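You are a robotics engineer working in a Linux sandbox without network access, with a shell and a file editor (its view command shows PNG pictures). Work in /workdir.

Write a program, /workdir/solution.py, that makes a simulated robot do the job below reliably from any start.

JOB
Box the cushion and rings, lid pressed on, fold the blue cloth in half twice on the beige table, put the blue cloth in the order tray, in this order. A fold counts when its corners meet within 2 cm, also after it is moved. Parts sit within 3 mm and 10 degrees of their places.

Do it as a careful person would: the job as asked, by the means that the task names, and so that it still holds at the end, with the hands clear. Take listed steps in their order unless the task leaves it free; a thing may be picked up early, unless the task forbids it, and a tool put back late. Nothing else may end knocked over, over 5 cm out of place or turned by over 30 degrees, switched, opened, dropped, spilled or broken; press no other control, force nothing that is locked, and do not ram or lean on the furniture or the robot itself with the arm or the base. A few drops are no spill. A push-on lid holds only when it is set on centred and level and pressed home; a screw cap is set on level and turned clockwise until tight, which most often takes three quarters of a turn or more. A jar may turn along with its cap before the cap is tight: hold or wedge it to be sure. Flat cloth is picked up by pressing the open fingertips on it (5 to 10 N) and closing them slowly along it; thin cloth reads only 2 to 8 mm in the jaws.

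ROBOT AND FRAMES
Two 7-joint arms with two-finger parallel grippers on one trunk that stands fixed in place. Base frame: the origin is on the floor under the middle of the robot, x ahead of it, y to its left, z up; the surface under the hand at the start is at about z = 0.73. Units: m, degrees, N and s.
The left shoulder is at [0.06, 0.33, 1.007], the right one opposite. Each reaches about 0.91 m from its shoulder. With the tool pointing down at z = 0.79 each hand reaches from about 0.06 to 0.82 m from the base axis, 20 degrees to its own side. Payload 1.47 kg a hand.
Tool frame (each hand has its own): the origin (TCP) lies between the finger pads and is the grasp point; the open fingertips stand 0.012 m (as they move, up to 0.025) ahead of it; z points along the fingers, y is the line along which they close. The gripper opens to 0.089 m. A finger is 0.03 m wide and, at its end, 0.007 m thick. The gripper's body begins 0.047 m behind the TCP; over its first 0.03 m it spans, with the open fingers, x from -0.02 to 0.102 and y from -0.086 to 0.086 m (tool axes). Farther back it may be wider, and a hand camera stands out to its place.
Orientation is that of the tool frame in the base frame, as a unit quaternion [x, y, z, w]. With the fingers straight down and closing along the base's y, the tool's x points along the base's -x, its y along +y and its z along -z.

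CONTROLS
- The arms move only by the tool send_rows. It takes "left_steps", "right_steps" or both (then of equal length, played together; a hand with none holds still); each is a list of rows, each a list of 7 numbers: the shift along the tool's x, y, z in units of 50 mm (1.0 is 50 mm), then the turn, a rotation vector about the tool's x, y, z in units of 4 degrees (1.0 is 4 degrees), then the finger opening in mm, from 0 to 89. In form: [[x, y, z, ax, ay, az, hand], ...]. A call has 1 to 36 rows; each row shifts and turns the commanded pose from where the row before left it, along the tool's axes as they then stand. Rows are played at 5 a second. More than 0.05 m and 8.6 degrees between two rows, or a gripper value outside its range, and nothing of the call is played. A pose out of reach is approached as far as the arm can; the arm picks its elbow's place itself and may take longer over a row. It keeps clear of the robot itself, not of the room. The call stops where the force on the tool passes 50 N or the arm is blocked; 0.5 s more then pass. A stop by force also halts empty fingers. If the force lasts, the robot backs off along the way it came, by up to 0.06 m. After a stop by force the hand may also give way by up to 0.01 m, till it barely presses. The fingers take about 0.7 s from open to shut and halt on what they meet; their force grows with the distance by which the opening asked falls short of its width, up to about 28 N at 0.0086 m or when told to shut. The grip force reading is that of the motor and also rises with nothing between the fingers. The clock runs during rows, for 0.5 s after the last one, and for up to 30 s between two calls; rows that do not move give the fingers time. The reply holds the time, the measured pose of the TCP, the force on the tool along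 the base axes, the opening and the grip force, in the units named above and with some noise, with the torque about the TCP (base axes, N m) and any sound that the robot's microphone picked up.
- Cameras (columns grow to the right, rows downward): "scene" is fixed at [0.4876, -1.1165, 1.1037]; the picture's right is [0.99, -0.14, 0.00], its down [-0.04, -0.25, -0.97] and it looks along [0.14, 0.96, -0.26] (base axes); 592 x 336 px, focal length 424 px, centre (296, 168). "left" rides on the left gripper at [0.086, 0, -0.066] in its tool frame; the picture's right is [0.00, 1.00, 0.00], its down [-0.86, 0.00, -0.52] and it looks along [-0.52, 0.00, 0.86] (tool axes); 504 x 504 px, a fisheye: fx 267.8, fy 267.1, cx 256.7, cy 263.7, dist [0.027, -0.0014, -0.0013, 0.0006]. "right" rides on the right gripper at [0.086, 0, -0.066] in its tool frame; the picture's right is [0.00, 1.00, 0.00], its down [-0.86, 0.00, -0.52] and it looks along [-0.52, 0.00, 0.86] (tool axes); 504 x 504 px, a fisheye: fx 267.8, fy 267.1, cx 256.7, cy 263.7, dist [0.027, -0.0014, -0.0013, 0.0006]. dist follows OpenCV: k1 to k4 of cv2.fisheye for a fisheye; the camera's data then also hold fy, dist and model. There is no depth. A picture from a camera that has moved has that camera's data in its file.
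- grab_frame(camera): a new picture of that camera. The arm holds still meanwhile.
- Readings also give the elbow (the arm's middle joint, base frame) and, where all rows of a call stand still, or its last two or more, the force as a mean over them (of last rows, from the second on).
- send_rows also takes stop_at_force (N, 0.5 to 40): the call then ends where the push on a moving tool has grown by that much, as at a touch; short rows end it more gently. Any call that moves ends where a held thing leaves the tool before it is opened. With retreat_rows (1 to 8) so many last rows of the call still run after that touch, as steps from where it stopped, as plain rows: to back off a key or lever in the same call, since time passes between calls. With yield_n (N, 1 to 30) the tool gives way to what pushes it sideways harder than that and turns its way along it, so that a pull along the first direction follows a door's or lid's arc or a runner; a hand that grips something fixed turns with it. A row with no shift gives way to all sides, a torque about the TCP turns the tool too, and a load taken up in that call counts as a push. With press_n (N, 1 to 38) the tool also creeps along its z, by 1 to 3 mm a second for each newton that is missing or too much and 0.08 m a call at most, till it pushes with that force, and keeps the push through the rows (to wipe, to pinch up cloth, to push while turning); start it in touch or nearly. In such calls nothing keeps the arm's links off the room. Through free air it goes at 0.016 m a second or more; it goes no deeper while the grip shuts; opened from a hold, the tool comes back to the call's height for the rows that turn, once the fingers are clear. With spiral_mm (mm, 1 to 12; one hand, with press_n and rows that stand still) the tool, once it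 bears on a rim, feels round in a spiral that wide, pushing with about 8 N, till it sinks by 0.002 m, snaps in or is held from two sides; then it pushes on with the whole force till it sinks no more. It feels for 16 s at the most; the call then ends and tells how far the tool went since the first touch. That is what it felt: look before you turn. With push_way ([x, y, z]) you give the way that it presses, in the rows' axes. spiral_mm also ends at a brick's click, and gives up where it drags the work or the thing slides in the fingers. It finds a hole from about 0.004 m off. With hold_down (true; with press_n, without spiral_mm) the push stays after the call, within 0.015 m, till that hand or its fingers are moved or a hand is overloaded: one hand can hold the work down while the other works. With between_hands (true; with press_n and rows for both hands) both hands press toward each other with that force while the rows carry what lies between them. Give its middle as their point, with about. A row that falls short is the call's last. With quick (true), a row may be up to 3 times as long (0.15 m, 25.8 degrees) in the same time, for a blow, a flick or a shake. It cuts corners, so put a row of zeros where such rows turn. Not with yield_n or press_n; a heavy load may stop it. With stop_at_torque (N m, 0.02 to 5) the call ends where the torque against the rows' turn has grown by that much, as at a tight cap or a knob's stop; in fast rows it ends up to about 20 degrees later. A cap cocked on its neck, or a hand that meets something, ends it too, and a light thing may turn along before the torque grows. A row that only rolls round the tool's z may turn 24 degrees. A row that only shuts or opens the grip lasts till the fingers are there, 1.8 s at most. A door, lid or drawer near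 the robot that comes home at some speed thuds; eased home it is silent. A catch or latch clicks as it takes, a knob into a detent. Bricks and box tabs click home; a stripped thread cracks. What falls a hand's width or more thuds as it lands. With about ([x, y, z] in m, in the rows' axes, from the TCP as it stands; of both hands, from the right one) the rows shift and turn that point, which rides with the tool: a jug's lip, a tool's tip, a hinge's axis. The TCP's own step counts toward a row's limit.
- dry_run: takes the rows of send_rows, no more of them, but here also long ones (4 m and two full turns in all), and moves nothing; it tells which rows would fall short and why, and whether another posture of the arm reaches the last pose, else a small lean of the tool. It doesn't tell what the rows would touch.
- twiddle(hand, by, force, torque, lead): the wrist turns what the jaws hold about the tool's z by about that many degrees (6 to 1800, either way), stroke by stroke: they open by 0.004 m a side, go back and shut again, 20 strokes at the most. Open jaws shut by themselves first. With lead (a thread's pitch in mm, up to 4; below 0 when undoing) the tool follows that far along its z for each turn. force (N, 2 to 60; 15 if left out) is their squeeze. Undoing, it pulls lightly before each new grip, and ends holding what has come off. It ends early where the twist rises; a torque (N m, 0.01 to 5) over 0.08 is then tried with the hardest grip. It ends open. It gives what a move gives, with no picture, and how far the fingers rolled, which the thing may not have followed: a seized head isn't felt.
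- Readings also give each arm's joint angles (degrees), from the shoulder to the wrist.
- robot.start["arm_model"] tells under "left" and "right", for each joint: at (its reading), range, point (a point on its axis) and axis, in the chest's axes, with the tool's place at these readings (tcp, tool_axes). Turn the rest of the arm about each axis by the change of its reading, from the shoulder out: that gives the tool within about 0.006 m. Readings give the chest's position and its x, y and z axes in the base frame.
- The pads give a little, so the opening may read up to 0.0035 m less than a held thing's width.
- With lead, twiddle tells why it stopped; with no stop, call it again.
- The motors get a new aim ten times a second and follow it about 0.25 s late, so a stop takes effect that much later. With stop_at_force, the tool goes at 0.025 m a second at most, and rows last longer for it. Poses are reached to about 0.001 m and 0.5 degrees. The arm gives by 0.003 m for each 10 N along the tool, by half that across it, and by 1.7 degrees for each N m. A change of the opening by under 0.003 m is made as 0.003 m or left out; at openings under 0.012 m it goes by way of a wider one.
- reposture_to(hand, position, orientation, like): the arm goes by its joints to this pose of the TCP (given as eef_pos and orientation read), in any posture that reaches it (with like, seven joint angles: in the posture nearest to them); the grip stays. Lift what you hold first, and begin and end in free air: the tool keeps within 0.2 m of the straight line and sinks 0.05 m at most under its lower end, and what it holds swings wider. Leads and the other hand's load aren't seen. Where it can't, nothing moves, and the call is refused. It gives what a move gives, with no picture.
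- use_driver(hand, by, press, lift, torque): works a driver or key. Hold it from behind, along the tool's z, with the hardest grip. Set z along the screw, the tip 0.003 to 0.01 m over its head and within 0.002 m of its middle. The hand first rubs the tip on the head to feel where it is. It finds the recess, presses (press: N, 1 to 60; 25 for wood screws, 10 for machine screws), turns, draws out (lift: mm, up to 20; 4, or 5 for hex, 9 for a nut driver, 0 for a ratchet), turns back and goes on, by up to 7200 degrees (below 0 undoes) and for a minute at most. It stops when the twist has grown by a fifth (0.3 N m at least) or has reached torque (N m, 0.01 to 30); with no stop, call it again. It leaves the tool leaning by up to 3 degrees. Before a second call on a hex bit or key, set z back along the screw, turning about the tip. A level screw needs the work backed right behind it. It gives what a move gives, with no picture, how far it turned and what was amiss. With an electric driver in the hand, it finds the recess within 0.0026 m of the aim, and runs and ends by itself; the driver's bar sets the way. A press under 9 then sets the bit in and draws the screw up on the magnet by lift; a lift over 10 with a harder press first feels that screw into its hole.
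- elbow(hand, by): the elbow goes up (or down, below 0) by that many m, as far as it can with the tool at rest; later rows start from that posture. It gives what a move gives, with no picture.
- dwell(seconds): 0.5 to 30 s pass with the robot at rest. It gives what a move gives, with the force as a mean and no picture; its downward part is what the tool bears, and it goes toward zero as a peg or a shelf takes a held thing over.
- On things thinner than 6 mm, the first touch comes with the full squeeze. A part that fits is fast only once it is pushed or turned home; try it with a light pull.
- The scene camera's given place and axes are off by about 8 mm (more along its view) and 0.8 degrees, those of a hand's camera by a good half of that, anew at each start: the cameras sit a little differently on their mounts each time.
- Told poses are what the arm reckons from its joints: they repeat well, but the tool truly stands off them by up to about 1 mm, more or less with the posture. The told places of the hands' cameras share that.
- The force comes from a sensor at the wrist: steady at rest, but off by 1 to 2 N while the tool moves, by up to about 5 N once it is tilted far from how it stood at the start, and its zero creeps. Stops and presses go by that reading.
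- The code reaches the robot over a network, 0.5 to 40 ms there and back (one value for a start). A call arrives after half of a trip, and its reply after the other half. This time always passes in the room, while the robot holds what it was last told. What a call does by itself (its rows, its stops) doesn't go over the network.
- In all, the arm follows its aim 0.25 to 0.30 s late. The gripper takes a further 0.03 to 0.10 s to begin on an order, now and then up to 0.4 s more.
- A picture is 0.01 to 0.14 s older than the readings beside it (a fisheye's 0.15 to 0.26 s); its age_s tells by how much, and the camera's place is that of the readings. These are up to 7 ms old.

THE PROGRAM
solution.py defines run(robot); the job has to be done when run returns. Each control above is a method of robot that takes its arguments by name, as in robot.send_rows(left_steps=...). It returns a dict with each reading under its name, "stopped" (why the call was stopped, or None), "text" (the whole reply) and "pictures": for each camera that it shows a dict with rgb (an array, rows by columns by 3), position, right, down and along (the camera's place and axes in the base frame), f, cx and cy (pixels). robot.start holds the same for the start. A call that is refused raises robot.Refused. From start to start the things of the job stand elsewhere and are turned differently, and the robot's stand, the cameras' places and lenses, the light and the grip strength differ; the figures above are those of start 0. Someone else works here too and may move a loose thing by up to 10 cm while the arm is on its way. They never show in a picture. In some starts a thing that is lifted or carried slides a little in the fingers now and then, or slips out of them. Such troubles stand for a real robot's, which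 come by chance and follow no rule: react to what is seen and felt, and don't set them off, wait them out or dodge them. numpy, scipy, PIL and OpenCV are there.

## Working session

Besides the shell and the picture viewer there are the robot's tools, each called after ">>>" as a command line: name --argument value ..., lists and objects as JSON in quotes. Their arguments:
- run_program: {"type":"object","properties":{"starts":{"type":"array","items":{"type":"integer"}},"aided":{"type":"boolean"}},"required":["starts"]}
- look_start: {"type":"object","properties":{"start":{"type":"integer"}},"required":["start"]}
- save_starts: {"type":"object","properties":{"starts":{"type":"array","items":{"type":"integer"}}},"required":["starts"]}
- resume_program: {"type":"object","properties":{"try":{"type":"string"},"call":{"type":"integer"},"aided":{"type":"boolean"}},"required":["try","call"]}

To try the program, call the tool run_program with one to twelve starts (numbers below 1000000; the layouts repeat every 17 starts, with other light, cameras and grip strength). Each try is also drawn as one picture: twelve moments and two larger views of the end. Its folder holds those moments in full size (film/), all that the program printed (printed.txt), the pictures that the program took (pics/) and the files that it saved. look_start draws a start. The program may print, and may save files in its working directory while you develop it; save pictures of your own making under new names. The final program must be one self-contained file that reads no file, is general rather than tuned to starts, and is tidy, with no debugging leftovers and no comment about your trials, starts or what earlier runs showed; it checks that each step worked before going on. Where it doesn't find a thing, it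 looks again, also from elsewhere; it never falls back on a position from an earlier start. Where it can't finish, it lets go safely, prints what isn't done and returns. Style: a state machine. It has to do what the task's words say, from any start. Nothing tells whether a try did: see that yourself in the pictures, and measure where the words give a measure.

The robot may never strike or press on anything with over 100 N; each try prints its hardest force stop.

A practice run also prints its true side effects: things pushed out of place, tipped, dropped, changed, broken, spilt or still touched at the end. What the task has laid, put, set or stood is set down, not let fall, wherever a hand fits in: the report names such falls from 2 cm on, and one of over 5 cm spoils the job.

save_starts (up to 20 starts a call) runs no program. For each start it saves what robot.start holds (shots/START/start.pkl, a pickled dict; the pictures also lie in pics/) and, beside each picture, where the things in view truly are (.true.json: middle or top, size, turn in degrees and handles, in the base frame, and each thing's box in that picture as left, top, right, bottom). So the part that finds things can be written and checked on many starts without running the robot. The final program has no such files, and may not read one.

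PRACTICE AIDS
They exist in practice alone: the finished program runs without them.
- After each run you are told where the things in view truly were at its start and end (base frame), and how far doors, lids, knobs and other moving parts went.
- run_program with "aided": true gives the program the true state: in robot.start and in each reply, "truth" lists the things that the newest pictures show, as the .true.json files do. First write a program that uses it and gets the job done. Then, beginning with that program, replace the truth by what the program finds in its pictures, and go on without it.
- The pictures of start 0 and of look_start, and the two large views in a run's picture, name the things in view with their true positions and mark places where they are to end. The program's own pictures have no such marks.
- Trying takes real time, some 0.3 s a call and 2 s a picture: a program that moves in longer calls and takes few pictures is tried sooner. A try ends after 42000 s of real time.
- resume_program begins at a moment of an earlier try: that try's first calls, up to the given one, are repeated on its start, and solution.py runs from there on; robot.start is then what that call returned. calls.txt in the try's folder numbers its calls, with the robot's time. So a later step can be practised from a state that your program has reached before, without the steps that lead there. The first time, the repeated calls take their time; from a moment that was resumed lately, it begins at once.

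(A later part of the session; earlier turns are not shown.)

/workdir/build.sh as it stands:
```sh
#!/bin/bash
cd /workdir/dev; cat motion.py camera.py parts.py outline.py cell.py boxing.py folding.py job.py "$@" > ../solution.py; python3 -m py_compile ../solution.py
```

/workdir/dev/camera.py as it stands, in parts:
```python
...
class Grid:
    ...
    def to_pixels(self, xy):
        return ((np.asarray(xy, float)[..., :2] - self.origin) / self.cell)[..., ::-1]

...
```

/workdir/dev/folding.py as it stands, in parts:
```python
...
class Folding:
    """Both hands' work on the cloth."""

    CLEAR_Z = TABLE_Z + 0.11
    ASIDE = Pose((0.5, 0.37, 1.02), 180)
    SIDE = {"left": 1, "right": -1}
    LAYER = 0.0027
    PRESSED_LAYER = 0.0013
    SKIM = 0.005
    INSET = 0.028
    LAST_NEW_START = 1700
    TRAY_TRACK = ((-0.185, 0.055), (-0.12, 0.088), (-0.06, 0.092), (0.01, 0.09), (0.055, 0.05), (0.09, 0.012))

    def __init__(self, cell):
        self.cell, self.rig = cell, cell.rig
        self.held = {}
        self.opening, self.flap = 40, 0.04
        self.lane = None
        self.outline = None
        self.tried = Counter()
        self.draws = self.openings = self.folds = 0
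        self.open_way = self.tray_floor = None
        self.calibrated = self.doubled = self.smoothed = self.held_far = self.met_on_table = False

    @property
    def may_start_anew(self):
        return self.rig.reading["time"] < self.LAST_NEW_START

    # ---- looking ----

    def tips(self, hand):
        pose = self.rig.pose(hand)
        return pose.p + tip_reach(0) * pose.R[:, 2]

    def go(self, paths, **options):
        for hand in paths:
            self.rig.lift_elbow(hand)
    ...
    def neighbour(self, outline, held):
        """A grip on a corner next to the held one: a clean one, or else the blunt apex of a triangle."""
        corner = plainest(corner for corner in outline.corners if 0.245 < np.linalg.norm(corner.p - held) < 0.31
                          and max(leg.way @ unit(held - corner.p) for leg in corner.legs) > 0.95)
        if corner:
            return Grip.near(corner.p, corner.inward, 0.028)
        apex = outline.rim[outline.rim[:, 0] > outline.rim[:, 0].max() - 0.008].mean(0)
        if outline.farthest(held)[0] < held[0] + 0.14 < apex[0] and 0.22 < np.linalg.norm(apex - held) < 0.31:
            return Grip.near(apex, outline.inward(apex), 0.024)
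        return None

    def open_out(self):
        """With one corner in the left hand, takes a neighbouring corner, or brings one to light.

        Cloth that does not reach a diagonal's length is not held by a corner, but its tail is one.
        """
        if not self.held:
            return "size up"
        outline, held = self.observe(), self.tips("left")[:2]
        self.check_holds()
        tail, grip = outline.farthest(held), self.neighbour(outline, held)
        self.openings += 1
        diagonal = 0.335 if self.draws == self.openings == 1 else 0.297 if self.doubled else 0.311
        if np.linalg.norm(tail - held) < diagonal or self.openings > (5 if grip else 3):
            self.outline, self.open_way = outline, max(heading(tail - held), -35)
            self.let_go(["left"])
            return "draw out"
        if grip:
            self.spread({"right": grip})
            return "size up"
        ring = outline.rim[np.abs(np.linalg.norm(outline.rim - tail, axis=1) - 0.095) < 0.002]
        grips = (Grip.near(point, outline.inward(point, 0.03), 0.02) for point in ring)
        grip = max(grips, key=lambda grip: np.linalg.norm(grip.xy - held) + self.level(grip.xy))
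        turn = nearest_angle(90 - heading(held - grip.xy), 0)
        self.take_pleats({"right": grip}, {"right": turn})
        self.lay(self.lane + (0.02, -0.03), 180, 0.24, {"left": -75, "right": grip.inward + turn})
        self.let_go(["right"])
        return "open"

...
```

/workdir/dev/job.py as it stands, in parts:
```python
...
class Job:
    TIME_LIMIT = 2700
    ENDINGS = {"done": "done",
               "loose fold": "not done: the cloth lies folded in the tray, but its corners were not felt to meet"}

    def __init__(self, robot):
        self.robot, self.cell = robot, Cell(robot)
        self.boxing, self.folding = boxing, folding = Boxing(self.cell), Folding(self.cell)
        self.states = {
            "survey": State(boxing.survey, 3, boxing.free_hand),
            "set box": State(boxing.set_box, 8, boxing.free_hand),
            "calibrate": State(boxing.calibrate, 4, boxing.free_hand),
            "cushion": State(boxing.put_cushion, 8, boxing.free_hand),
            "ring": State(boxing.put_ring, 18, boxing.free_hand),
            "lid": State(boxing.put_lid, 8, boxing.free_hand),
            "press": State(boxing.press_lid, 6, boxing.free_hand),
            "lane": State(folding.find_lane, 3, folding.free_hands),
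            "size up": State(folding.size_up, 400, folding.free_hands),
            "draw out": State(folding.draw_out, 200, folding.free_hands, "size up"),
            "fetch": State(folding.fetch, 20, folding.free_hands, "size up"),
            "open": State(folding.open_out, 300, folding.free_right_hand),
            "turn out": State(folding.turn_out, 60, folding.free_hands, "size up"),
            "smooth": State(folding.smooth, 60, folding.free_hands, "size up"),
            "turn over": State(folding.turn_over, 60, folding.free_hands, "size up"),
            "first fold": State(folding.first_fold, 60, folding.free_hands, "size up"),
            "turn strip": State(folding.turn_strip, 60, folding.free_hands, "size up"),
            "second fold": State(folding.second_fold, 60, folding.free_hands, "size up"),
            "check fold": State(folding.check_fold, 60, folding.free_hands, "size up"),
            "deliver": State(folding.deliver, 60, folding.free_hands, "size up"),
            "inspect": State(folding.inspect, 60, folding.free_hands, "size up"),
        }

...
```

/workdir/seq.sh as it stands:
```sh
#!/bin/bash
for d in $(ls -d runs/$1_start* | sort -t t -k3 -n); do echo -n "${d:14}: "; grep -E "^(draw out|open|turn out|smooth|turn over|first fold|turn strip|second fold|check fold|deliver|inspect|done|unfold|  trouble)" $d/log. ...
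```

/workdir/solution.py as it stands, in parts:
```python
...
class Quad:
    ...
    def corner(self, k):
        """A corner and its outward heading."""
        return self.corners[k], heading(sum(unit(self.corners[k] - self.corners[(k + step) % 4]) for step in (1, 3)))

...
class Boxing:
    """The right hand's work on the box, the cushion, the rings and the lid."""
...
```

```bash
cd /workdir; grep -v "PIN" runs/148_start165/log.txt | sed -n 10,70p | cut -c1-200; for s in 154 155 156 157 158 159 160 161 162 163 164 165; do grep -m1 -i "lane \[\|lane (" runs/148_start$s/log.txt; done; cat ld3.py | head -30
```

```text
  47.4 measure box [ 0.6281 -0.3558  0.7337] yaw -0.3 tilt 0.6 sup 1.00 err [ 2.1  3.2 -4.3] -0.3 truetilt 0
  47.4 measure box [ 0.6237 -0.3565  0.7365] yaw -0.5 tilt 2.5 sup 1.00 err [-2.3  2.5 -1.5] -0.5 truetilt 0
  47.4 measure box [ 0.6232 -0.361   0.7339] yaw -0.4 tilt 0.7 sup 1.00 err [-2.8 -2.  -4.1] -0.4 truetilt 0
  47.4 calibrate [ 2.8 -0.2 -4.9] [-0.   -0.05 -0.15]
cushion
  52.6 measure cushion [ 0.475  -0.2495  0.7492] yaw 112.0 tilt 12.9 sup 0.96 err [ 0.  -0.5  0.2] 0.0 truetilt 13
  59.2 shut w 0.0368 F 17.9
  62.6 find_box box [ 0.6259 -0.359   0.7374] yaw -0.4 tilt 0.1 sup 0.00 err [-0.1 -0.  -0.6] -0.4 truetilt 0
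  62.6 see_held cushion [ 0.5471 -0.3565  0.8129] yaw -0.0 tilt 0.9 sup 0.76 err [-0.9 -0.5 -0.1] -0.0 truetilt 2 inhand [-0.   0.3 27.4] was [ 0.2  0.  27.2]
  67.9 sink short 11.2 off [1.5 0. ] stop True
  74.2 enter_by_corner stop False F [-0.2 -0.1  0. ]
  76.0 sink short 1.1 off [4.9 5.4] stop True
  82.3 find_box box [ 0.633  -0.3531  0.7377] yaw -0.5 tilt 0.6 sup 0.00 err [ 0.  -0.1 -0.3] -0.5 truetilt 0
ring
  83.6 find_box box [ 0.633  -0.3532  0.7381] yaw -0.5 tilt 0.5 sup 0.00 err [ 0.  -0.2  0.1] -0.5 truetilt 0
  83.6 empty_pockets [-0.0263, 0.0, 0.0263]
  86.0 measure ring [ 0.3426 -0.3231  0.7498] yaw 1.1 tilt 0.1 sup 0.96 err [-0.4 -0.1 -0.2] -0.9 truetilt 0
  92.6 shut w 0.008 F 19.9
  96.4 find_box box [ 0.633  -0.353   0.7381] yaw -0.6 tilt 0.4 sup 0.00 err [-0.  -0.   0.1] -0.6 truetilt 0
  96.4 see_held ring [ 0.5553 -0.3527  0.8077] yaw -0.5 tilt 0.5 sup 0.71 err [-2.7 -0.7 -3.3] 0.5 truetilt 3 inhand [-3.1  0.1 31.5] was [-0.2  0.  27.2]
  96.4 empty_pockets [-0.0263, 0.0, 0.0263]
 101.8 sink short 3.2 off [-0.3 -0.4] stop True
 107.5 find_box box [ 0.6347 -0.3535  0.7381] yaw -0.1 tilt 0.2 sup 0.00 err [ 0.7 -0.5  0.1] -0.1 truetilt 0
 107.5 see_held ring [ 0.5576 -0.3528  0.8122] yaw -0.5 tilt 0.3 sup 0.79 err [-0.4 -0.8  0.2] 0.5 truetilt 1 inhand [-0.3  0.5 27.1] was [-0.2  0.  27.2]
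 107.5 empty_pockets [-0.0263, 0.0, 0.0263]
 113.4 sink short 0.3 off [ 0.8 -0.3] stop True
ring
 119.6 find_box box [ 0.6367 -0.353   0.7378] yaw -0.2 tilt 0.2 sup 0.00 err [ 0.7 -0.  -0.2] -0.2 truetilt 0
 119.6 empty_pockets [0.0, 0.0263]
 121.2 measure ring [ 0.5236 -0.3249  0.7414] yaw -38.6 tilt 0.8 sup 0.96 err [0.6 0.1 0.4] 0.4 truetilt 0
 128.4 shut w 0.008 F 19.8
 131.2 find_box box [ 0.6366 -0.3534  0.7379] yaw -0.2 tilt 0.5 sup 0.00 err [ 0.6 -0.4 -0.1] -0.2 truetilt 0
 131.2 see_held ring [ 0.5625 -0.3539  0.8128] yaw -0.2 tilt 0.2 sup 0.79 err [-0.5 -0.9 -0.2] -0.2 truetilt 1 inhand [ 0.3  0.4 27.6] was [ 0.7  0.  27.1]
 131.2 empty_pockets [0.0, 0.0263]
 137.3 sink short -0.4 off [0.2 0.8] stop True
ring
 143.5 find_box box [ 0.6371 -0.353   0.7377] yaw -0.0 tilt 0.6 sup 0.00 err [ 1.1  0.  -0.3] -0.0 truetilt 0
 143.5 empty_pockets [0.0263]
 145.9 measure ring [ 0.3482 -0.5102  0.7422] yaw -35.8 tilt 0.2 sup 0.96 err [ 0.2 -0.2  1.2] 0.2 truetilt 0
 152.5 shut w 0.008 F 19.9
 157.1 find_box box [ 0.6371 -0.3527  0.738 ] yaw 0.0 tilt 0.6 sup 0.00 err [1.1 0.3 0. ] 0.0 truetilt 0
 157.1 see_held ring [ 0.5626 -0.3543  0.8131] yaw -0.4 tilt 0.2 sup 0.83 err [-0.4 -0.3  0.1] -0.4 truetilt 1 inhand [-0.1  0.5 26.7] was [ 0.7  0.  26.2]
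 157.1 empty_pockets [0.0263]
 163.7 sink short -0.1 off [ 0.4 -0.2] stop True
ring
 170.0 find_box box [ 0.638  -0.3524  0.7379] yaw -0.0 tilt 0.5 sup 0.00 err [ 1.   0.6 -0.1] -0.0 truetilt 0
 170.0 empty_pockets []
lid
 171.9 measure lid [ 0.535  -0.4663  0.745 ] yaw 20.8 tilt 0.1 sup 1.00 err [ 1.  -0.3  0. ] -0.2 truetilt 0
 178.4 shut w 0.0435 F 19.5
 181.4 find_box box [ 0.6376 -0.3528  0.7381] yaw -0.1 tilt 0.1 sup 0.00 err [0.6 0.2 0.1] -0.1 truetilt 0
 181.4 see_held lid [ 0.5641 -0.3526  0.8163] yaw -0.1 tilt 1.6 sup 0.85 err [-0.9 -0.6 -0.7] -0.1 truetilt 0 inhand [ 0.3  0.5 23.4] was [ 0.1  0.  22.9]
 186.5 sink short 12.2 off [0.3 0.3] stop True
 194.4 enter_by_corner stop False F [ 0.3 -0.4 -0.3]
 196.3 sink short 1.2 off [5.9 5.9] stop True
 198.2 send {'heard': 'snap'} 
press
lane
CTX ([0.0027988545430639397, -0.0001748972274910506, -0.004890885103004471, -3.28134860054081e-05, -0.0008514540259071625, -0.002611033599179959], [252.0, 232.0, 189.0], [0.19860000000000005, -0.55609
 205.6 find_lane lane [ 0.33  -0.074] tray [0.42  0.265] [0.12  0.119] 64.6 true [0.418, 0.262, 0.734] 64.0
size up
 209.3 find_lane lane [0.33  0.078] tray [0.416 0.438] [0.117 0.117] 17.1 true [0.419, 0.434, 0.734] 17.0
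 199.2 find_lane lane [0.385 0.17 ] tray [0.483 0.533] [0.121 0.12 ] 64.0 true [0.48, 0.528, 0.734] 64.0
 201.7 find_lane lane [0.33  0.132] tray [0.384 0.448] [0.119 0.118] 80.5 true [0.382, 0.446, 0.734] 80.0
 198.9 find_lane lane [0.333 0.132] tray [0.43  0.495] [0.119 0.119] 73.3 true [0.432, 0.491, 0.734] 73.0
 302.3 find_lane lane [0.376 0.149] tray [0.532 0.47 ] [0.117 0.117] 4.8 true [0.535, 0.469, 0.734] 4.0
 221.6 find_lane lane [0.33  0.072] tray [0.448 0.42 ] [0.12  0.119] 57.7 true [0.442, 0.418, 0.734] 58.0
 188.4 find_lane lane [0.33  0.136] tray [0.445 0.493] [0.12  0.119] 74.8 true [0.44, 0.492, 0.734] 75.0
 198.9 find_lane lane [0.377 0.11 ] tray [0.533 0.444] [0.118 0.118] 67.0 true [0.529, 0.445, 0.734] 67.0
 205.0 find_lane lane [0.33  0.058] tray [0.368 0.393] [0.12  0.119] 86.4 true [0.37, 0.396, 0.734] 87.0
 546.2 find_lane lane [0.33  0.137] tray [0.38  0.494] [0.123 0.123] 85.9 true [0.383, 0.49, 0.734] 86.0
 222.8 find_lane lane [0.33  0.066] tray [0.433 0.379] [0.117 0.115] 81.5 true [0.433, 0.381, 0.734] 82.0
 205.6 find_lane lane [ 0.33  -0.074] tray [0.42  0.265] [0.12  0.119] 64.6 true [0.418, 0.262, 0.734] 64.0
import pickle,glob,sys,numpy as np
mm=lambda v:','.join(str(int(round(x*1000))) for x in v)
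for st in ('first_fold','second_fold'):
  for d in sorted(glob.glob(f'runs/{sys.argv[1]}_*')):
    R=[r for r in pickle.load(open(d+'/rec.pkl','rb')) if r['state']==st]
    for i,r in enumerate(R):
        if r['tag']!='landed': continue
        P=r['pairs']; items=list(zip(('right','left'),P)) if st=='first_fold' else [('right',P[2])]
        S=[x for x in R[i:i+9] if x['t']<r['t']+70 and x['tag'] in('landed','dropped','ironed')]
        for h,(a,t) in items:
            if np.linalg.norm((S[-1]['C'][t]-S[-1]['C'][a])[:2])*1000<float(sys.argv[2]): continue
            print(d[-3:],int(r['t']),st[0],h[0],' | '.join(f"t{mm(x['C'][t]-r['C'][a]):>10} b{mm((x['C'][a]-r['C'][a])[:2]):>7}" for x in S))
```

```bash
cd /workdir; cp dev/folding.py dev/folding_v16.py; python3 - <<'E'
p='dev/folding.py'; s=open(p).read()
def sub(a,b):
    global s
    assert s.count(a)==1,a
    s=s.replace(a,b)
sub("if 0.245 < np.linalg.norm(corner.p - held) < 0.31","if 0.2 < np.linalg.norm(corner.p - held) < 0.31")
sub("""        if np.linalg.norm(tail - held) < diagonal or self.openings > (5 if grip else 3):
""","""        diagonal = min(diagonal, max(0.335 - 0.015 * self.tried["draw out"], 0.278))
        if np.linalg.norm(tail - held) < diagonal or self.openings > (5 if grip else 3):
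            self.tried["draw out"] += 1
""")
open(p,'w').write(s)
E
./build.sh; awk 'length>120{print FILENAME": "FNR}' solution.py
python3 - <<'E'
import ast,re,collections
s=open('/workdir/solution.py').read(); t=ast.parse(s)
names=collections.Counter(re.findall(r'[A-Za-z_]\w*',re.sub(r'""".*?"""','',s,flags=re.S)))
for n in ast.walk(t):
    if isinstance(n,(ast.FunctionDef,ast.ClassDef)) and names[n.name]<2: print('unused def',n.name)
    if isinstance(n,ast.FunctionDef):
        st={x.id for x in ast.walk(n) if isinstance(x,ast.Name) and isinstance(x.ctx,ast.Store)}|{a.arg for a in n.args.args}
        ld={x.id for x in ast.walk(n) if isinstance(x,ast.Name) and isinstance(x.ctx,ast.Load)}
        u=st-ld-{'_','self','cls'}
        if u: print('unused local',n.name,u)
stores={x.attr for x in ast.walk(t) if isinstance(x,ast.Attribute) and isinstance(x.ctx,ast.Store)}
loads={x.attr for x in ast.walk(t) if isinstance(x,ast.Attribute) and isinstance(x.ctx,ast.Load)}
print('attrs never read',stores-loads)
for n in ast.walk(t):
    if isinstance(n,(ast.Module,ast.ClassDef)):
        for a in n.body:
            if isinstance(a,ast.Assign):
                for x in ast.walk(a.targets[0]):
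                    if isinstance(x,ast.Name) and names[x.id]<2: print('unused const',x.id)
import builtins
defined={x.id for x in ast.walk(t) if isinstance(x,ast.Name) and isinstance(x.ctx,ast.Store)}|{x.name for x in ast.walk(t) if isinstance(x,(ast.FunctionDef,ast.ClassDef,ast.ExceptHandler))}|{x.arg for x in ast.walk(t) if isinstance(x,ast.arg)}|{(x.asname or x.name) for x in ast.walk(t) if isinstance(x,ast.alias)}|set(dir(builtins))
print('undefined',{x.id for x in ast.walk(t) if isinstance(x,ast.Name)}-defined)
E
grep -n "#" solution.py | grep -v "# ---" | head -40; grep -n -i "truth\|open(\|pickle\|start[0-9]" solution.py; ./seq.sh 148
```

```text
unused def to_pixels
unused def top
attrs never read {'boxing'}
undefined set()
11:# Geometry
110:# Motion
242:# Cameras and colours
388:# The rigid things: their shapes, and fitting their edges in pictures
565:# Spotting the things in a picture
698:# The cloth's outline
878:# The work cell: the arms, their cameras and what stands fixed
918:# Boxing the cushion and the rings
1381:# Spreading, folding and delivering the cloth
2125:# The state machine
154: D o o O F1 t F2 ! F2 C DL i done 
155: D o o O s F1 t F2 ! F2 C DL i done 
156: D o o O F1 t F2 ! F2 C ! D o o s T F1 t F2 C ! D o o s F1 t F2 ! F2 ! 
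157: D o o O F1 t F2 C ! D o D o o o o D o o O s F1 t F2 C DL i ! 
158: ! ! ! ! D o o s F1 D o D o D o D o o O s F1 ! F1 D o o D ! D D o o o o ! 
159: D o ! o D o D o o O s T F1 t F2 C DL i ! D o o O ! O s T F1 t F2 C DL i ! 
160: D o o O s F1 t F2 C DL i done 
161: ! D o o s T F1 t D o D o D o D o o o o D o o D o D o D o D o D o D o ! 
162: D o o s T F1 t F2 C ! D o D o D o o s T s F1 D o o F1 t F2 C DL i ! 
163: ! ! ! D o o O O O O D o o s T F1 t F2 ! D o D o o o o D ! ! 
164: ! D o o s F1 t F2 C DL i done 
165: D o D o D o o D o D o D o o D o o D o o o D o D o D o D o D o o ! 
```

```bash
cd /workdir; grep -n -A6 "def to_pixels\|def top\b" dev/{camera,parts,outline,boxing}.py; grep -n "to_pixels\|\.top\b" dev/{spy,spyc,full}.py; grep -n "trouble" runs/148_start{158,163,161,164}/log.txt | cut -c1-170
```

```text
dev/camera.py:86:    def to_pixels(self, xy):
dev/camera.py-87-        return ((np.asarray(xy, float)[..., :2] - self.origin) / self.cell)[..., ::-1]
dev/camera.py-88-
dev/camera.py-89-    def warp(self, view, image, z):
dev/camera.py-90-        return view.sample(image, view.project(self.points(z)))
dev/camera.py-91-
dev/camera.py-92-    def shown(self, view, z):
--
dev/parts.py:74:    def top(self):
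dev/parts.py-75-        return self.p[2] + self.shape.size[2] / 2
dev/parts.py-76-
dev/parts.py-77-    def place(self, points):
dev/parts.py-78-        return self.p + np.asarray(points) @ self.R.T
dev/parts.py-79-
dev/parts.py-80-    def moved(self, by):
runs/148_start158/log.txt:29:  trouble: stopped in row 5 (right hand): the held thing left the tool; the commanded pose is now the measured one
runs/148_start158/log.txt:58:  trouble: stopped in row 10 (right hand): the held thing left the tool; the commanded pose is now the measured one
runs/148_start158/log.txt:64:  trouble: the flat ring is not between the fingers
runs/148_start158/log.txt:70:  trouble: the flat ring is not between the fingers
runs/148_start158/log.txt:170:  trouble: the cloth is not between the fingers
runs/148_start158/log.txt:199:  trouble: the cloth is not between the fingers
runs/148_start158/log.txt:219:  trouble: time cap
runs/148_start163/log.txt:29:  trouble: the ring is not square between the fingers
runs/148_start163/log.txt:54:  trouble: the ring cannot be stood up
runs/148_start163/log.txt:75:  trouble: stopped in row 4 (right hand): the held thing left the tool; the commanded pose is now the measured one
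runs/148_start163/log.txt:240:  trouble: a hand cannot reach its place
runs/148_start163/log.txt:264:  trouble: the cloth is not between the fingers
runs/148_start163/log.txt:266:  trouble: time cap
runs/148_start161/log.txt:6:  trouble: the box is no longer in its place
runs/148_start161/log.txt:177:  trouble: time cap
runs/148_start164/log.txt:16:  trouble: the cushion is no longer in its place
```

```bash
cd /workdir; python3 - <<'E'
def sub(p,a,b):
    s=open(p).read(); assert s.count(a)==1,(p,a); open(p,'w').write(s.replace(a,b))
sub('dev/camera.py','''    def to_pixels(self, xy):
        return ((np.asarray(xy, float)[..., :2] - self.origin) / self.cell)[..., ::-1]

''','')
sub('dev/parts.py','''    @property
    def top(self):
        return self.p[2] + self.shape.size[2] / 2

''','')
sub('dev/job.py','''        self.boxing, self.folding = boxing, folding = Boxing(self.cell), Folding(self.cell)
''','''        boxing = Boxing(self.cell)
        folding = self.folding = Folding(self.cell)
''')
sub('dev/job.py','TIME_LIMIT = 2700','TIME_LIMIT = 4600')
sub('dev/folding.py','LAST_NEW_START = 1700','LAST_NEW_START = 3600')
E
grep -n "job.boxing\|\.boxing" dev/{spy,spyc,full}.py | head; ./build.sh; grep -n "\.top\b\|to_pixels" solution.py; sed -n 60,240p solution.py
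```

```text
    """A tool pose: the TCP, the wrist's unwrapped yaw and a lean off the vertical.

    At yaw 180 the camera is on the side away from the robot and the wrist is
    in the middle of its range. The lean is a rotation vector in the base frame.
    """

    FLIP = np.diag([-1.0, 1.0, -1.0])

    def __init__(self, p, yaw, lean=(0.0, 0.0, 0.0)):
        self.p = np.array(p, float)
        self.yaw = float(yaw)
        self.lean = np.array(lean, float)

    @property
    def R(self):
        return rotation(self.lean) @ turn_z(self.yaw) @ self.FLIP

    @classmethod
    def of(cls, p, R, yaw_near):
        axis = np.cross(-UP, R[:, 2])
        lean = unit(axis) * np.arctan2(np.linalg.norm(axis), -R[2, 2])
        level = rotation(-lean) @ R @ cls.FLIP
        return cls(p, nearest_angle(heading(level[:, 0]), yaw_near), lean)

    def shifted(self, by):
        return Pose(self.p + by, self.yaw, self.lean)

    def at_height(self, z):
        return Pose(at(self.p, z), self.yaw, self.lean)

    def toward(self, other, share):
        return Pose(self.p + share * (other.p - self.p),
                    self.yaw + share * (other.yaw - self.yaw),
                    self.lean + share * (other.lean - self.lean))


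def mid_yaw(hand, xy):
    """The yaw at which this hand's wrist is in the middle of its range."""
    return 180.0 + heading(np.asarray(xy)[:2] - SHOULDER[hand])


def in_reach(hand, pose, farthest=0.635):
    """Whether the wrist would be neither too near the shoulder nor too far from it."""
    along = pose.R[:, 2]
    wrist = pose.p - 0.247 * along - at(SHOULDER[hand], SHOULDER_Z)
    wrist -= 0.076 * unit(wrist - (wrist @ along) * along)
    return 0.108 < np.linalg.norm(wrist) < farthest


# --------------------------------------------------------------------------
# Motion
# --------------------------------------------------------------------------

class Trouble(Exception):
    """A step did not work; the state machine decides what comes next."""


class Rig:
    """The two arms, driven by poses in the base frame."""

    def __init__(self, robot):
        self.robot = robot
        self.reading = robot.start
        self.short = False
        self.sounds = ""
        self.jaw = {hand: 0.0 if self.squeeze(hand) > 3 else min(89.0, 1000 * self.width(hand)) for hand in SHOULDER}

    def pose(self, hand):
        p = self.reading[hand + "_eef_pos"]
        R = Rotation.from_quat(self.reading[hand + "_orientation"]).as_matrix()
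        roll = self.reading[hand + "_joint angles"][6]
        return Pose.of(p, R, mid_yaw(hand, p) + (roll if hand == "left" else -roll))

    def width(self, hand):
        return self.reading[hand + "_grip_width"]

    def squeeze(self, hand):
        return self.reading[hand + "_grasp_force"]

    def force(self, hand):
        return np.array(self.reading.get(hand + "_mean force", self.reading[hand + "_contact_force"]))

    @property
    def stopped(self):
        return bool(self.reading["stopped"])

    def send(self, rows, **options):
        steps = {hand + "_steps": [[float(v) for v in row] for row in rows[hand]] for hand in rows}
        self.reading = self.robot.send_rows(**steps, **options)
        self.short = any("out of reach" in key for key in self.reading)
        self.sounds += str(self.reading.get("heard", ""))
        for hand in rows:
            self.jaw[hand] = rows[hand][-1][6]
        return not (self.stopped or self.short)

    def sample(self, paths, step, turn):
        """Cuts the hands' paths into poses that lie a row apart."""
        now = {hand: self.pose(hand) for hand in paths}
        poses = {hand: [] for hand in paths}
        for goals in zip(*paths.values()):
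            goals = dict(zip(paths, goals))
            count = 1
            for hand, goal in goals.items():
                angle = np.hypot(goal.yaw - now[hand].yaw,
                                 np.degrees(np.linalg.norm(goal.lean - now[hand].lean)))
                count = max(count, np.linalg.norm(goal.p - now[hand].p) / step, angle / turn)
            count = int(np.ceil(count))
            for hand, goal in goals.items():
                poses[hand] += [now[hand].toward(goal, (i + 1) / count) for i in range(count)]
            now = goals
        return poses

    def rows(self, hand, poses, jaw=None):
        jaw = self.jaw[hand] if jaw is None else jaw
        rows, last = [], self.pose(hand)
        for pose in poses:
            R = last.R
            rows.append([*(R.T @ (pose.p - last.p) / 0.05),
                         *(np.degrees(rotvec(R.T @ pose.R)) / 4), jaw])
            last = pose
        return rows

    def follow(self, paths, jaw=None, step=0.045, turn=8.0, rest=0, **options):
        """Plays a list of poses for each hand; False if it was stopped or fell short."""
        poses = self.sample(paths, step, turn)
        for hand in poses:
            poses[hand] += poses[hand][-1:] * rest
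        for first in range(0, len(next(iter(poses.values()))), 36):
            rows = {hand: self.rows(hand, poses[hand][first:first + 36], jaw) for hand in poses}
            if not self.send(rows, **options):
                return False
        return True

    def move(self, hand, *poses, **options):
        return self.follow({hand: list(poses)}, **options)

    def unwind(self, hand):
        """Untwists an upper arm that has crept round, since its elbow would swing out sideways."""
        if abs(self.reading[hand + "_joint angles"][2]) < 40:
            return
        self.move(hand, self.pose(hand).at_height(max(self.pose(hand).p[2], TABLE_Z + 0.15)), step=0.02)
        joints, now = self.reading[hand + "_joint angles"], self.pose(hand)
        aim = heading(now.p[:2] - SHOULDER[hand]) * (1 if hand == "right" else -1)
        roll = (now.yaw - mid_yaw(hand, now.p)) * (1 if hand == "left" else -1)
        try:
            self.reading = self.robot.reposture_to(
                hand=hand, position=now.p.tolist(), orientation=Rotation.from_matrix(now.R).as_quat().tolist(),
                like=[aim, 0.0, 0.0, joints[3], 0.0, joints[5], float(np.clip(roll, -170, 170))])
        except self.robot.Refused:
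            pass

    def lift_elbow(self, hand):
        """Brings the elbow back over the line from shoulder to hand if it has swung aside."""
        elbow = np.array(self.reading[hand + "_elbow"])[:2] - SHOULDER[hand]
        if abs(elbow @ direction(heading(self.pose(hand).p[:2] - SHOULDER[hand]) + 90)) > 0.08:
            self.reading = self.robot.elbow(hand=hand, by=0.3)

    def set_jaws(self, hands, opening, rows=1, **options):
        """Takes the jaws of these hands to an opening (mm) in so many rows."""
        return self.send({hand: [[0, 0, 0, 0, 0, 0, value] for value in
                                 np.linspace(self.jaw[hand], opening, rows + 1)[1:]]
                          for hand in hands}, **options)

    def press(self, hands, force, rows, **options):
        """Pushes along the tools with this force for so many rows."""
        return self.send({hand: [[0, 0, 0, 0, 0, 0, self.jaw[hand]]] * rows for hand in hands},
                         press_n=force, **options)

    def shut(self, hand, opening=0.0):
        """Shuts the jaws towards an opening (mm), again if they stall with a weak grip."""
        for _ in range(3):
            self.set_jaws([hand], opening)
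            if self.squeeze(hand) > 14 or 1000 * self.width(hand) < opening + 1:
                return
            self.set_jaws([hand], min(89.0, 1000 * self.width(hand) + 4))

    def picture(self, camera):
        self.frame = self.robot.grab_frame(camera=camera)
        return self.frame["pictures"][camera]
```

```bash
cd /workdir; df -h . | tail -1; du -sh runs runs/148_start165; cat dev/spy.py | cut -c1-220 | head -70; grep -n "^def \|^[A-Za-z.]*=" dev/spyc.py | cut -c1-140
```

```text
/dev/vda        252G   13G   69G  16% /
11G	runs


# ---- debugging (development only) ----
import sys, time, pickle, functools
T0=time.time(); SPY={'pics':[]}
NAMES={'box':'ring box','lid':'ring box lid','cushion':'ring cushion','ring':'copper ring'}
def thing(r,name): return [t for t in (r.get('truth') or []) if t['name']==name]
def vs(rig,b):
    if b is None: return 'None'
    T=thing(getattr(rig,'frame',{}),NAMES[b.shape.name]); s=f'{b.shape.name} {b.p.round(4)} yaw {b.yaw:.1f} tilt {b.tilt:.1f} sup {b.support:.2f}'
    if T:
        t=min(T,key=lambda t:np.linalg.norm(t['centre']-b.p)); s+=f" err {((b.p-t['centre'])*1000).round(1)} {(b.yaw-t['yaw']+90)%180-90:.1f} truetilt {t['tilt']}"
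    return s
def spy(cls,name,after):
    f=getattr(cls,name)
    @functools.wraps(f)
    def g(self,*a,**k):
        r=f(self,*a,**k); rig=getattr(self,'rig',self); m=after(self,rig,r,*a)
        if m: print(f"{rig.reading['time']:6.1f} {name}",m)
        return r
    setattr(cls,name,g)
def _send(s,rig,r,*a):
    R=rig.reading; x={k:v for k,v in R.items() if 'as much as was asked' not in str(v) and not k.startswith(('left_','right_','chest','left joints','right joints','stops so','hardest')) and k not in('time','stopped','tex
    st=R['stopped'] if R['stopped'] and 'as much as was asked' not in R['stopped'] else ''
    return f'{x} {st}' if x or st else None
spy(Rig,'send',_send)
def _pic(s,rig,r,*a):
    SPY['pics'].append((rig.reading['time'],a[0],r,rig.frame.get('truth'),{k:v for k,v in rig.reading.items() if k not in('pictures','truth','text')}))
spy(Rig,'picture',_pic)
spy(Rig,'shut',lambda s,rig,r,h,*a:f"w {rig.width(h)} F {rig.reading[h+'_grasp_force']}")
spy(Boxing,'measure',lambda s,rig,r,*a:vs(rig,r))
spy(Boxing,'see_held',lambda s,rig,r,*a:vs(rig,r)+f" inhand {(rig.pose('right').R.T@(r.p-rig.pose('right').p)*1000).round(1)} was {(a[0].p*1000).round(1)}")
spy(Boxing,'find_box',lambda s,rig,r,*a:vs(rig,s.box))
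spy(Boxing,'sink',lambda s,rig,r,*a:f"short {r*1000:.1f} off {((rig.pose('right').p-a[0].p)[:2]*1000).round(1)} stop {rig.stopped}")
spy(Boxing,'enter_by_corner',lambda s,rig,r,*a:f"stop {rig.stopped} F {rig.force('right')}")
spy(Boxing,'empty_pockets',lambda s,rig,r,*a:str(r))
spy(Boxing,'free_place',lambda s,rig,r,*a:str(r))
spy(Boxing,'calibrate',lambda s,rig,r,*a:f'{(s.cell.mounts["right"][:3]*1000).round(1)} {np.degrees(s.cell.mounts["right"][3:]).round(2)}')
1:TOP={'n':0,'im':None}; SH=[]; LAST={'state':'','ey':0,'order':None}
2:mm=lambda v:(np.asarray(v)*1000).round().astype(int).tolist()
3:def cloth_of(r):
5:def truth(rig):
8:def tpx(q): return (int((q[1]-TOP['c'][1])*1000+260),int((q[0]-TOP['c'][0])*1000+240))
9:def tsave(): cv2.imwrite(f"top{TOP['n']:02d}.png",TOP['im'])
10:def _obs(s,rig,o,*a):
25:REC=[]
26:def rec(rig,tag,show=True):
45:def _state(n):
57:def snd(self,rows,**o):
59:Rig.send=snd
61:def pinch(self,places,yaws,*a,**k):
68:Folding.pinch=pinch
70:def iron(self,*a,**k):
72:Folding.iron=iron
74:def sl(self,start,yaw,turn,goal):
81:Folding.slide=sl
83:def lo(self,*a,**k):
87:def dr(self,*a):
89:Folding.drop=dr
91:def lg(self,*a,**k):
95:def close_corner(view,guess,outward,z):
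103:def cal(self,*a):
107:Folding.calibrate=cal
108:def _lane(s,rig,r,*a):
115:def insp(self):
120:Folding.inspect=insp
121:def pack(pic,ext):
123:def finish():
```

>>> run_program --starts '[166,167,168,169,170,171,172,173,174,175,176,177]'

```text
start 166: the program ran to its end; ended at 4655 s after 2437 calls; force stops 0; side effects: none; picture: runs/149_start166/film.png
truly, at the start (base frame, m): ring box middle [0.554, -0.224, 0.738], turned 30.0 degrees; ring cushion middle [0.348, 0.099, 0.742], turned -22.0 degrees; copper ring middle [0.335, -0.171, 0.75], turned -167.0 degrees; copper ring middle [0.355, -0.265, 0.75], turned 149.0 degrees; copper ring middle [0.434, -0.266, 0.75], turned -52.0 degrees; ring box lid middle [0.266, -0.253, 0.753], turned -94.0 degrees; blue cloth middle [0.4, 0.226, 0.745], its own corners [[0.44, 0.129, 0.731], [0.41, 0.233, 0.731], [0.346, 0.345, 0.731], [0.478, 0.196, 0.731]], 29% lying open; beige table top [0.596, 0.202, 0.73], turned 90.0 degrees; order tray top [0.414, 0.532, 0.734], turned -112.0 degrees; grey work board middle [0.356, -0.163, 0.737], turned -89.0 degrees
truly, at the end (base frame, m): ring box middle [0.568, -0.103, 0.738], turned 1.0 degrees; ring box lid middle [0.568, -0.103, 0.762], turned -179.0 degrees; blue cloth middle [0.481, 0.185, 0.732], its own corners [[0.634, 0.338, 0.742], [0.35, 0.315, 0.733], [0.328, 0.032, 0.743], [0.609, 0.05, 0.731]], 95% lying open; beige table top [0.596, 0.202, 0.73], turned 90.0 degrees; grey work board middle [0.358, -0.167, 0.737], turned -90.0 degrees; order tray middle [0.414, 0.532, 0.744], turned -112.0 degrees
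p
1307 s: smooth
1350 s: size up
1357 s: first fold
1421 s: size up
1429 s: turn strip
1448 s: size up
1456 s: second fold
  trouble: stopped in row 6 (right hand): the held thing left the tool; the commanded pose is now the measured one
1511 s: size up
1519 s: draw out
1564 s: open
1577 s: draw out
1602 s: open
1613 s: draw out
1662 s: open
1703 s: open
1742 s: size up
1748 s: turn out
1794 s: size up
1800 s: smooth
1882 s: size up
1889 s: turn over
1934 s: size up
1942 s: smooth
1983 s: size up
1989 s: turn over
2038 s: size up
2046 s: smooth
2088 s: size up
2094 s: turn over
2139 s: size up
2147 s: first fold
2211 s: size up
2219 s: turn strip
2236 s: size up
2244 s: second fold
  trouble: a layer stayed behind
2305 s: size up
2313 s: second fold
2392 s: size up
2401 s: check fold
  thickness: 3.3 mm at the corner, 5.3 mm farther in
  trouble: the cloth's corners do not meet
2424 s: size up
2430 s: draw out
2470 s: open
2484 s: draw out
2516 s: open
2528 s: draw out
2564 s: open
2577 s: draw out
2603 s: open
2616 s: draw out
2645 s: open
2688 s: size up
2694 s: smooth
2736 s: size up
2742 s: turn over
2786 s: size up
2795 s: first fold
2860 s: size up
2868 s: turn strip
2884 s: size up
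2891 s: second fold
  trouble: stopped in row 9 (left hand): the held thing left the tool; the commanded pose is now the measured one
2949 s: size up
2957 s: draw out
2983 s: open
3025 s: open
3064 s: size up
3072 s: turn out
3111 s: size up
3117 s: smooth
3180 s: size up
3186 s: turn over
3231 s: size up
3239 s: smooth
3302 s: size up
3308 s: first fold
3373 s: size up
3381 s: turn strip
3398 s: size up
3405 s: second fold
3491 s: size up
3500 s: check fold
  thickness: 4.1 mm at the corner, 5.0 mm farther in
3523 s: deliver
3566 s: inspect
  thickness: 3.6 mm at the corner, 4.8 mm farther in
  trouble: the cloth's corners no longer meet
3586 s: size up
3594 s: draw out
3637 s: open
3649 s: draw out
3678 s: open
3689 s: draw out
3730 s: open
3775 s: open
3817 s: size up
3823 s: smooth
3885 s: size up
3892 s: turn over
3940 s: size up
3948 s: smooth
3992 s: size up
3999 s: turn over
4049 s: size up
4058 s: first fold
4124 s: size up
4133 s: turn strip
4150 s: size up
4158 s: draw out
4196 s: open
4208 s: draw out
4241 s: open
4255 s: draw out
4286 s: open
4298 s: draw out
4343 s: open
4356 s: draw out
4397 s: open
4414 s: draw out
4448 s: open
4488 s: open
4533 s: size up
4540 s: turn out
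4584 s: size up
4589 s: smooth
not done: the step 'size up' and all that follows it

start 167: the program ran to its end; ended at 836 s after 465 calls; force stops 0; side effects: none; picture: runs/149_start167/film.png
truly, at the start (base frame, m): ring box middle [0.43, 0.023, 0.738], turned -92.0 degrees; ring cushion middle [0.624, -0.26, 0.742], turned -126.0 degrees; copper ring middle [0.419, -0.231, 0.75], turned 83.0 degrees; copper ring middle [0.426, -0.147, 0.75], turned -30.0 degrees; copper ring middle [0.278, -0.159, 0.741], turned 119.0 degrees; ring box lid middle [0.501, -0.113, 0.754], turned 41.0 degrees; blue cloth middle [0.441, 0.179, 0.747], its own corners [[0.476, 0.059, 0.737], [0.443, 0.174, 0.731], [0.326, 0.285, 0.731], [0.511, 0.194, 0.731]], 31% lying open; beige table top [0.646, 0.152, 0.73], turned 90.0 degrees; order tray top [0.432, 0.451, 0.734], turned -100.0 degrees; order tray middle [0.432, 0.451, 0.744], turned -100.0 degrees; grey work board middle [0.416, -0.198, 0.737], turned -90.0 degrees
truly, at the end (base frame, m): ring box middle [0.625, -0.137, 0.738], turned -179.0 degrees; ring box lid middle [0.625, -0.137, 0.762], turned 1.0 degrees; blue cloth middle [0.427, 0.465, 0.741], its own corners [[0.471, 0.366, 0.74], [0.474, 0.373, 0.744], [0.476, 0.377, 0.748], [0.48, 0.368, 0.738]], 25% lying open; beige table top [0.646, 0.152, 0.73], turned 90.0 degrees; order tray top [0.432, 0.451, 0.734], turned -100.0 degrees; order tray middle [0.432, 0.451, 0.744], turned -100.0 degrees; grey work board middle [0.409, -0.187, 0.737], turned -89.0 degrees
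   0 s: survey
   9 s: set box
  32 s: calibrate
  45 s: cushion
  76 s: ring
 100 s: ring
 125 s: ring
 159 s: ring
 161 s: lid
 191 s: press
 191 s: lane
 194 s: size up
 198 s: draw out
 224 s: open
 263 s: open
 296 s: open
 334 s: open
 346 s: draw out
 398 s: open
 440 s: open
 482 s: size up
 491 s: turn out
 536 s: size up
 541 s: first fold
 619 s: size up
 628 s: turn strip
 645 s: size up
 652 s: second fold
 736 s: size up
 744 s: check fold
  thickness: 4.4 mm at the corner, 5.0 mm farther in
 767 s: deliver
 818 s: inspect
  thickness: 4.2 mm at the corner, 4.7 mm farther in
done

start 168: the program ran to its end; ended at 1912 s after 1046 calls; force stops 0; side effects: none; picture: runs/149_start168/film.png
truly, at the start (base frame, m): ring box middle [0.54, -0.356, 0.738], turned -178.0 degrees; ring cushion middle [0.288, -0.325, 0.746], turned -102.0 degrees; copper ring middle [0.413, -0.207, 0.75], turned 57.0 degrees; copper ring middle [0.578, -0.075, 0.741], turned 122.0 degrees; copper ring middle [0.365, -0.051, 0.741], turned -95.0 degrees; ring box lid middle [0.528, -0.251, 0.753], turned 39.0 degrees; blue cloth middle [0.393, 0.121, 0.748], its own corners [[0.435, 0.026, 0.731], [0.397, 0.132, 0.731], [0.299, 0.236, 0.731], [0.427, 0.113, 0.731]], 25% lying open; beige table top [0.646, 0.152, 0.73], turned 90.0 degrees; order tray top [0.435, 0.5, 0.734], turned -90.0 degrees; grey work board middle [0.416, -0.198, 0.737], turned -90.0 degrees; order tray middle [0.435, 0.5, 0.744], turned -90.0 degrees
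truly, at the end (base frame, m): ring box middle [0.673, -0.267, 0.738], turned -177.0 degrees; ring box lid middle [0.673, -0.267, 0.762], turned 3.0 degrees; blue cloth middle [0.431, 0.508, 0.74], its own corners [[0.503, 0.44, 0.747], [0.494, 0.429, 0.746], [0.506, 0.428, 0.74], [0.51, 0.428, 0.738]], 25% lying open; beige table top [0.646, 0.152, 0.73], turned 90.0 degrees; order tray top [0.435, 0.501, 0.734], turned -90.0 degrees; grey work board middle [0.417, -0.202, 0.737], turned -90.0 degrees; order tray middle [0.435, 0.501, 0.744], turned -90.0 degrees
   0 s: survey
   9 s: set box
  32 s: calibrate
  45 s: cushion
  81 s: ring
 105 s: ring
 132 s: ring
 166 s: ring
 168 s: lid
 191 s: press
 191 s: lane
 199 s: size up
 203 s: draw out
 231 s: open
 271 s: open
 315 s: size up
 324 s: smooth
 410 s: size up
 417 s: turn over
 462 s: size up
 471 s: smooth
 529 s: size up
 536 s: turn over
 580 s: size up
 589 s: first fold
 670 s: size up
 679 s: turn strip
 696 s: size up
 704 s: second fold
 790 s: size up
 798 s: check fold
  thickness: 3.3 mm at the corner, 5.3 mm farther in
  trouble: the cloth's corners do not meet
 822 s: size up
 828 s: draw out
 855 s: open
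 893 s: open
 935 s: size up
 944 s: turn out
 988 s: size up
 994 s: smooth
1038 s: size up
1044 s: first fold
1110 s: size up
1118 s: turn strip
1135 s: size up
1142 s: second fold
1226 s: size up
1234 s: check fold
  thickness: 3.3 mm at the corner, 4.6 mm farther in
  trouble: the cloth's corners do not meet
1257 s: size up
1264 s: draw out
1290 s: open
1329 s: open
1374 s: size up
1382 s: smooth
1445 s: size up
1452 s: turn over
1496 s: size up
1505 s: smooth
1567 s: size up
1573 s: turn over
1624 s: size up
1632 s: first fold
1697 s: size up
1706 s: turn strip
1721 s: size up
1728 s: second fold
1813 s: size up
1821 s: check fold
  thickness: 4.0 mm at the corner, 4.6 mm farther in
1844 s: deliver
1893 s: inspect
  thickness: 4.2 mm at the corner, 4.7 mm farther in
done

start 169: the program ran to its end; ended at 689 s after 398 calls; force stops 0; side effects: none; picture: runs/149_start169/film.png
truly, at the start (base frame, m): ring box middle [0.319, -0.092, 0.747], turned -8.0 degrees; ring cushion middle [0.502, -0.052, 0.75], turned 45.0 degrees; copper ring middle [0.368, -0.207, 0.75], turned -85.0 degrees; copper ring middle [0.329, -0.26, 0.75], turned 154.0 degrees; copper ring middle [0.324, -0.336, 0.741], turned -121.0 degrees; ring box lid middle [0.624, -0.234, 0.745], turned 150.0 degrees; blue cloth middle [0.414, 0.175, 0.746], its own corners [[0.485, 0.106, 0.731], [0.417, 0.185, 0.731], [0.295, 0.23, 0.731], [0.475, 0.167, 0.731]], 25% lying open; beige table top [0.646, 0.152, 0.73], turned 90.0 degrees; order tray top [0.443, 0.501, 0.734], turned -86.0 degrees; grey work board middle [0.406, -0.177, 0.737], turned -85.0 degrees; order tray middle [0.443, 0.501, 0.744], turned -86.0 degrees
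truly, at the end (base frame, m): ring box middle [0.614, -0.102, 0.738], turned 2.0 degrees; ring box lid middle [0.614, -0.102, 0.762], turned -178.0 degrees; blue cloth middle [0.436, 0.504, 0.744], its own corners [[0.499, 0.416, 0.737], [0.501, 0.435, 0.749], [0.498, 0.419, 0.74], [0.49, 0.416, 0.736]], 23% lying open; beige table top [0.646, 0.152, 0.73], turned 90.0 degrees; order tray top [0.443, 0.501, 0.734], turned -86.0 degrees; grey work board middle [0.406, -0.177, 0.737], turned -85.0 degrees; order tray middle [0.443, 0.501, 0.744], turned -86.0 degrees
   0 s: survey
   9 s: set box
  trouble: stopped in row 5 (right hand): the held thing left the tool; the commanded pose is now the measured one
  24 s: set box
  46 s: calibrate
  59 s: cushion
  92 s: ring
 117 s: ring
 143 s: ring
 177 s: ring
 179 s: lid
 211 s: press
 211 s: lane
 216 s: size up
 220 s: draw out
 247 s: open
 289 s: open
 332 s: size up
 342 s: turn out
 386 s: size up
 392 s: first fold
 468 s: size up
 476 s: turn strip
 495 s: size up
 502 s: second fold
 588 s: size up
 596 s: check fold
  thickness: 4.4 mm at the corner, 4.7 mm farther in
 620 s: deliver
 671 s: inspect
  thickness: 4.1 mm at the corner, 4.9 mm farther in
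done

start 170: the program ran to its end; ended at 2321 s after 1173 calls; force stops 1, the hardest at 56 N; side effects: none; picture: runs/149_start170/film.png
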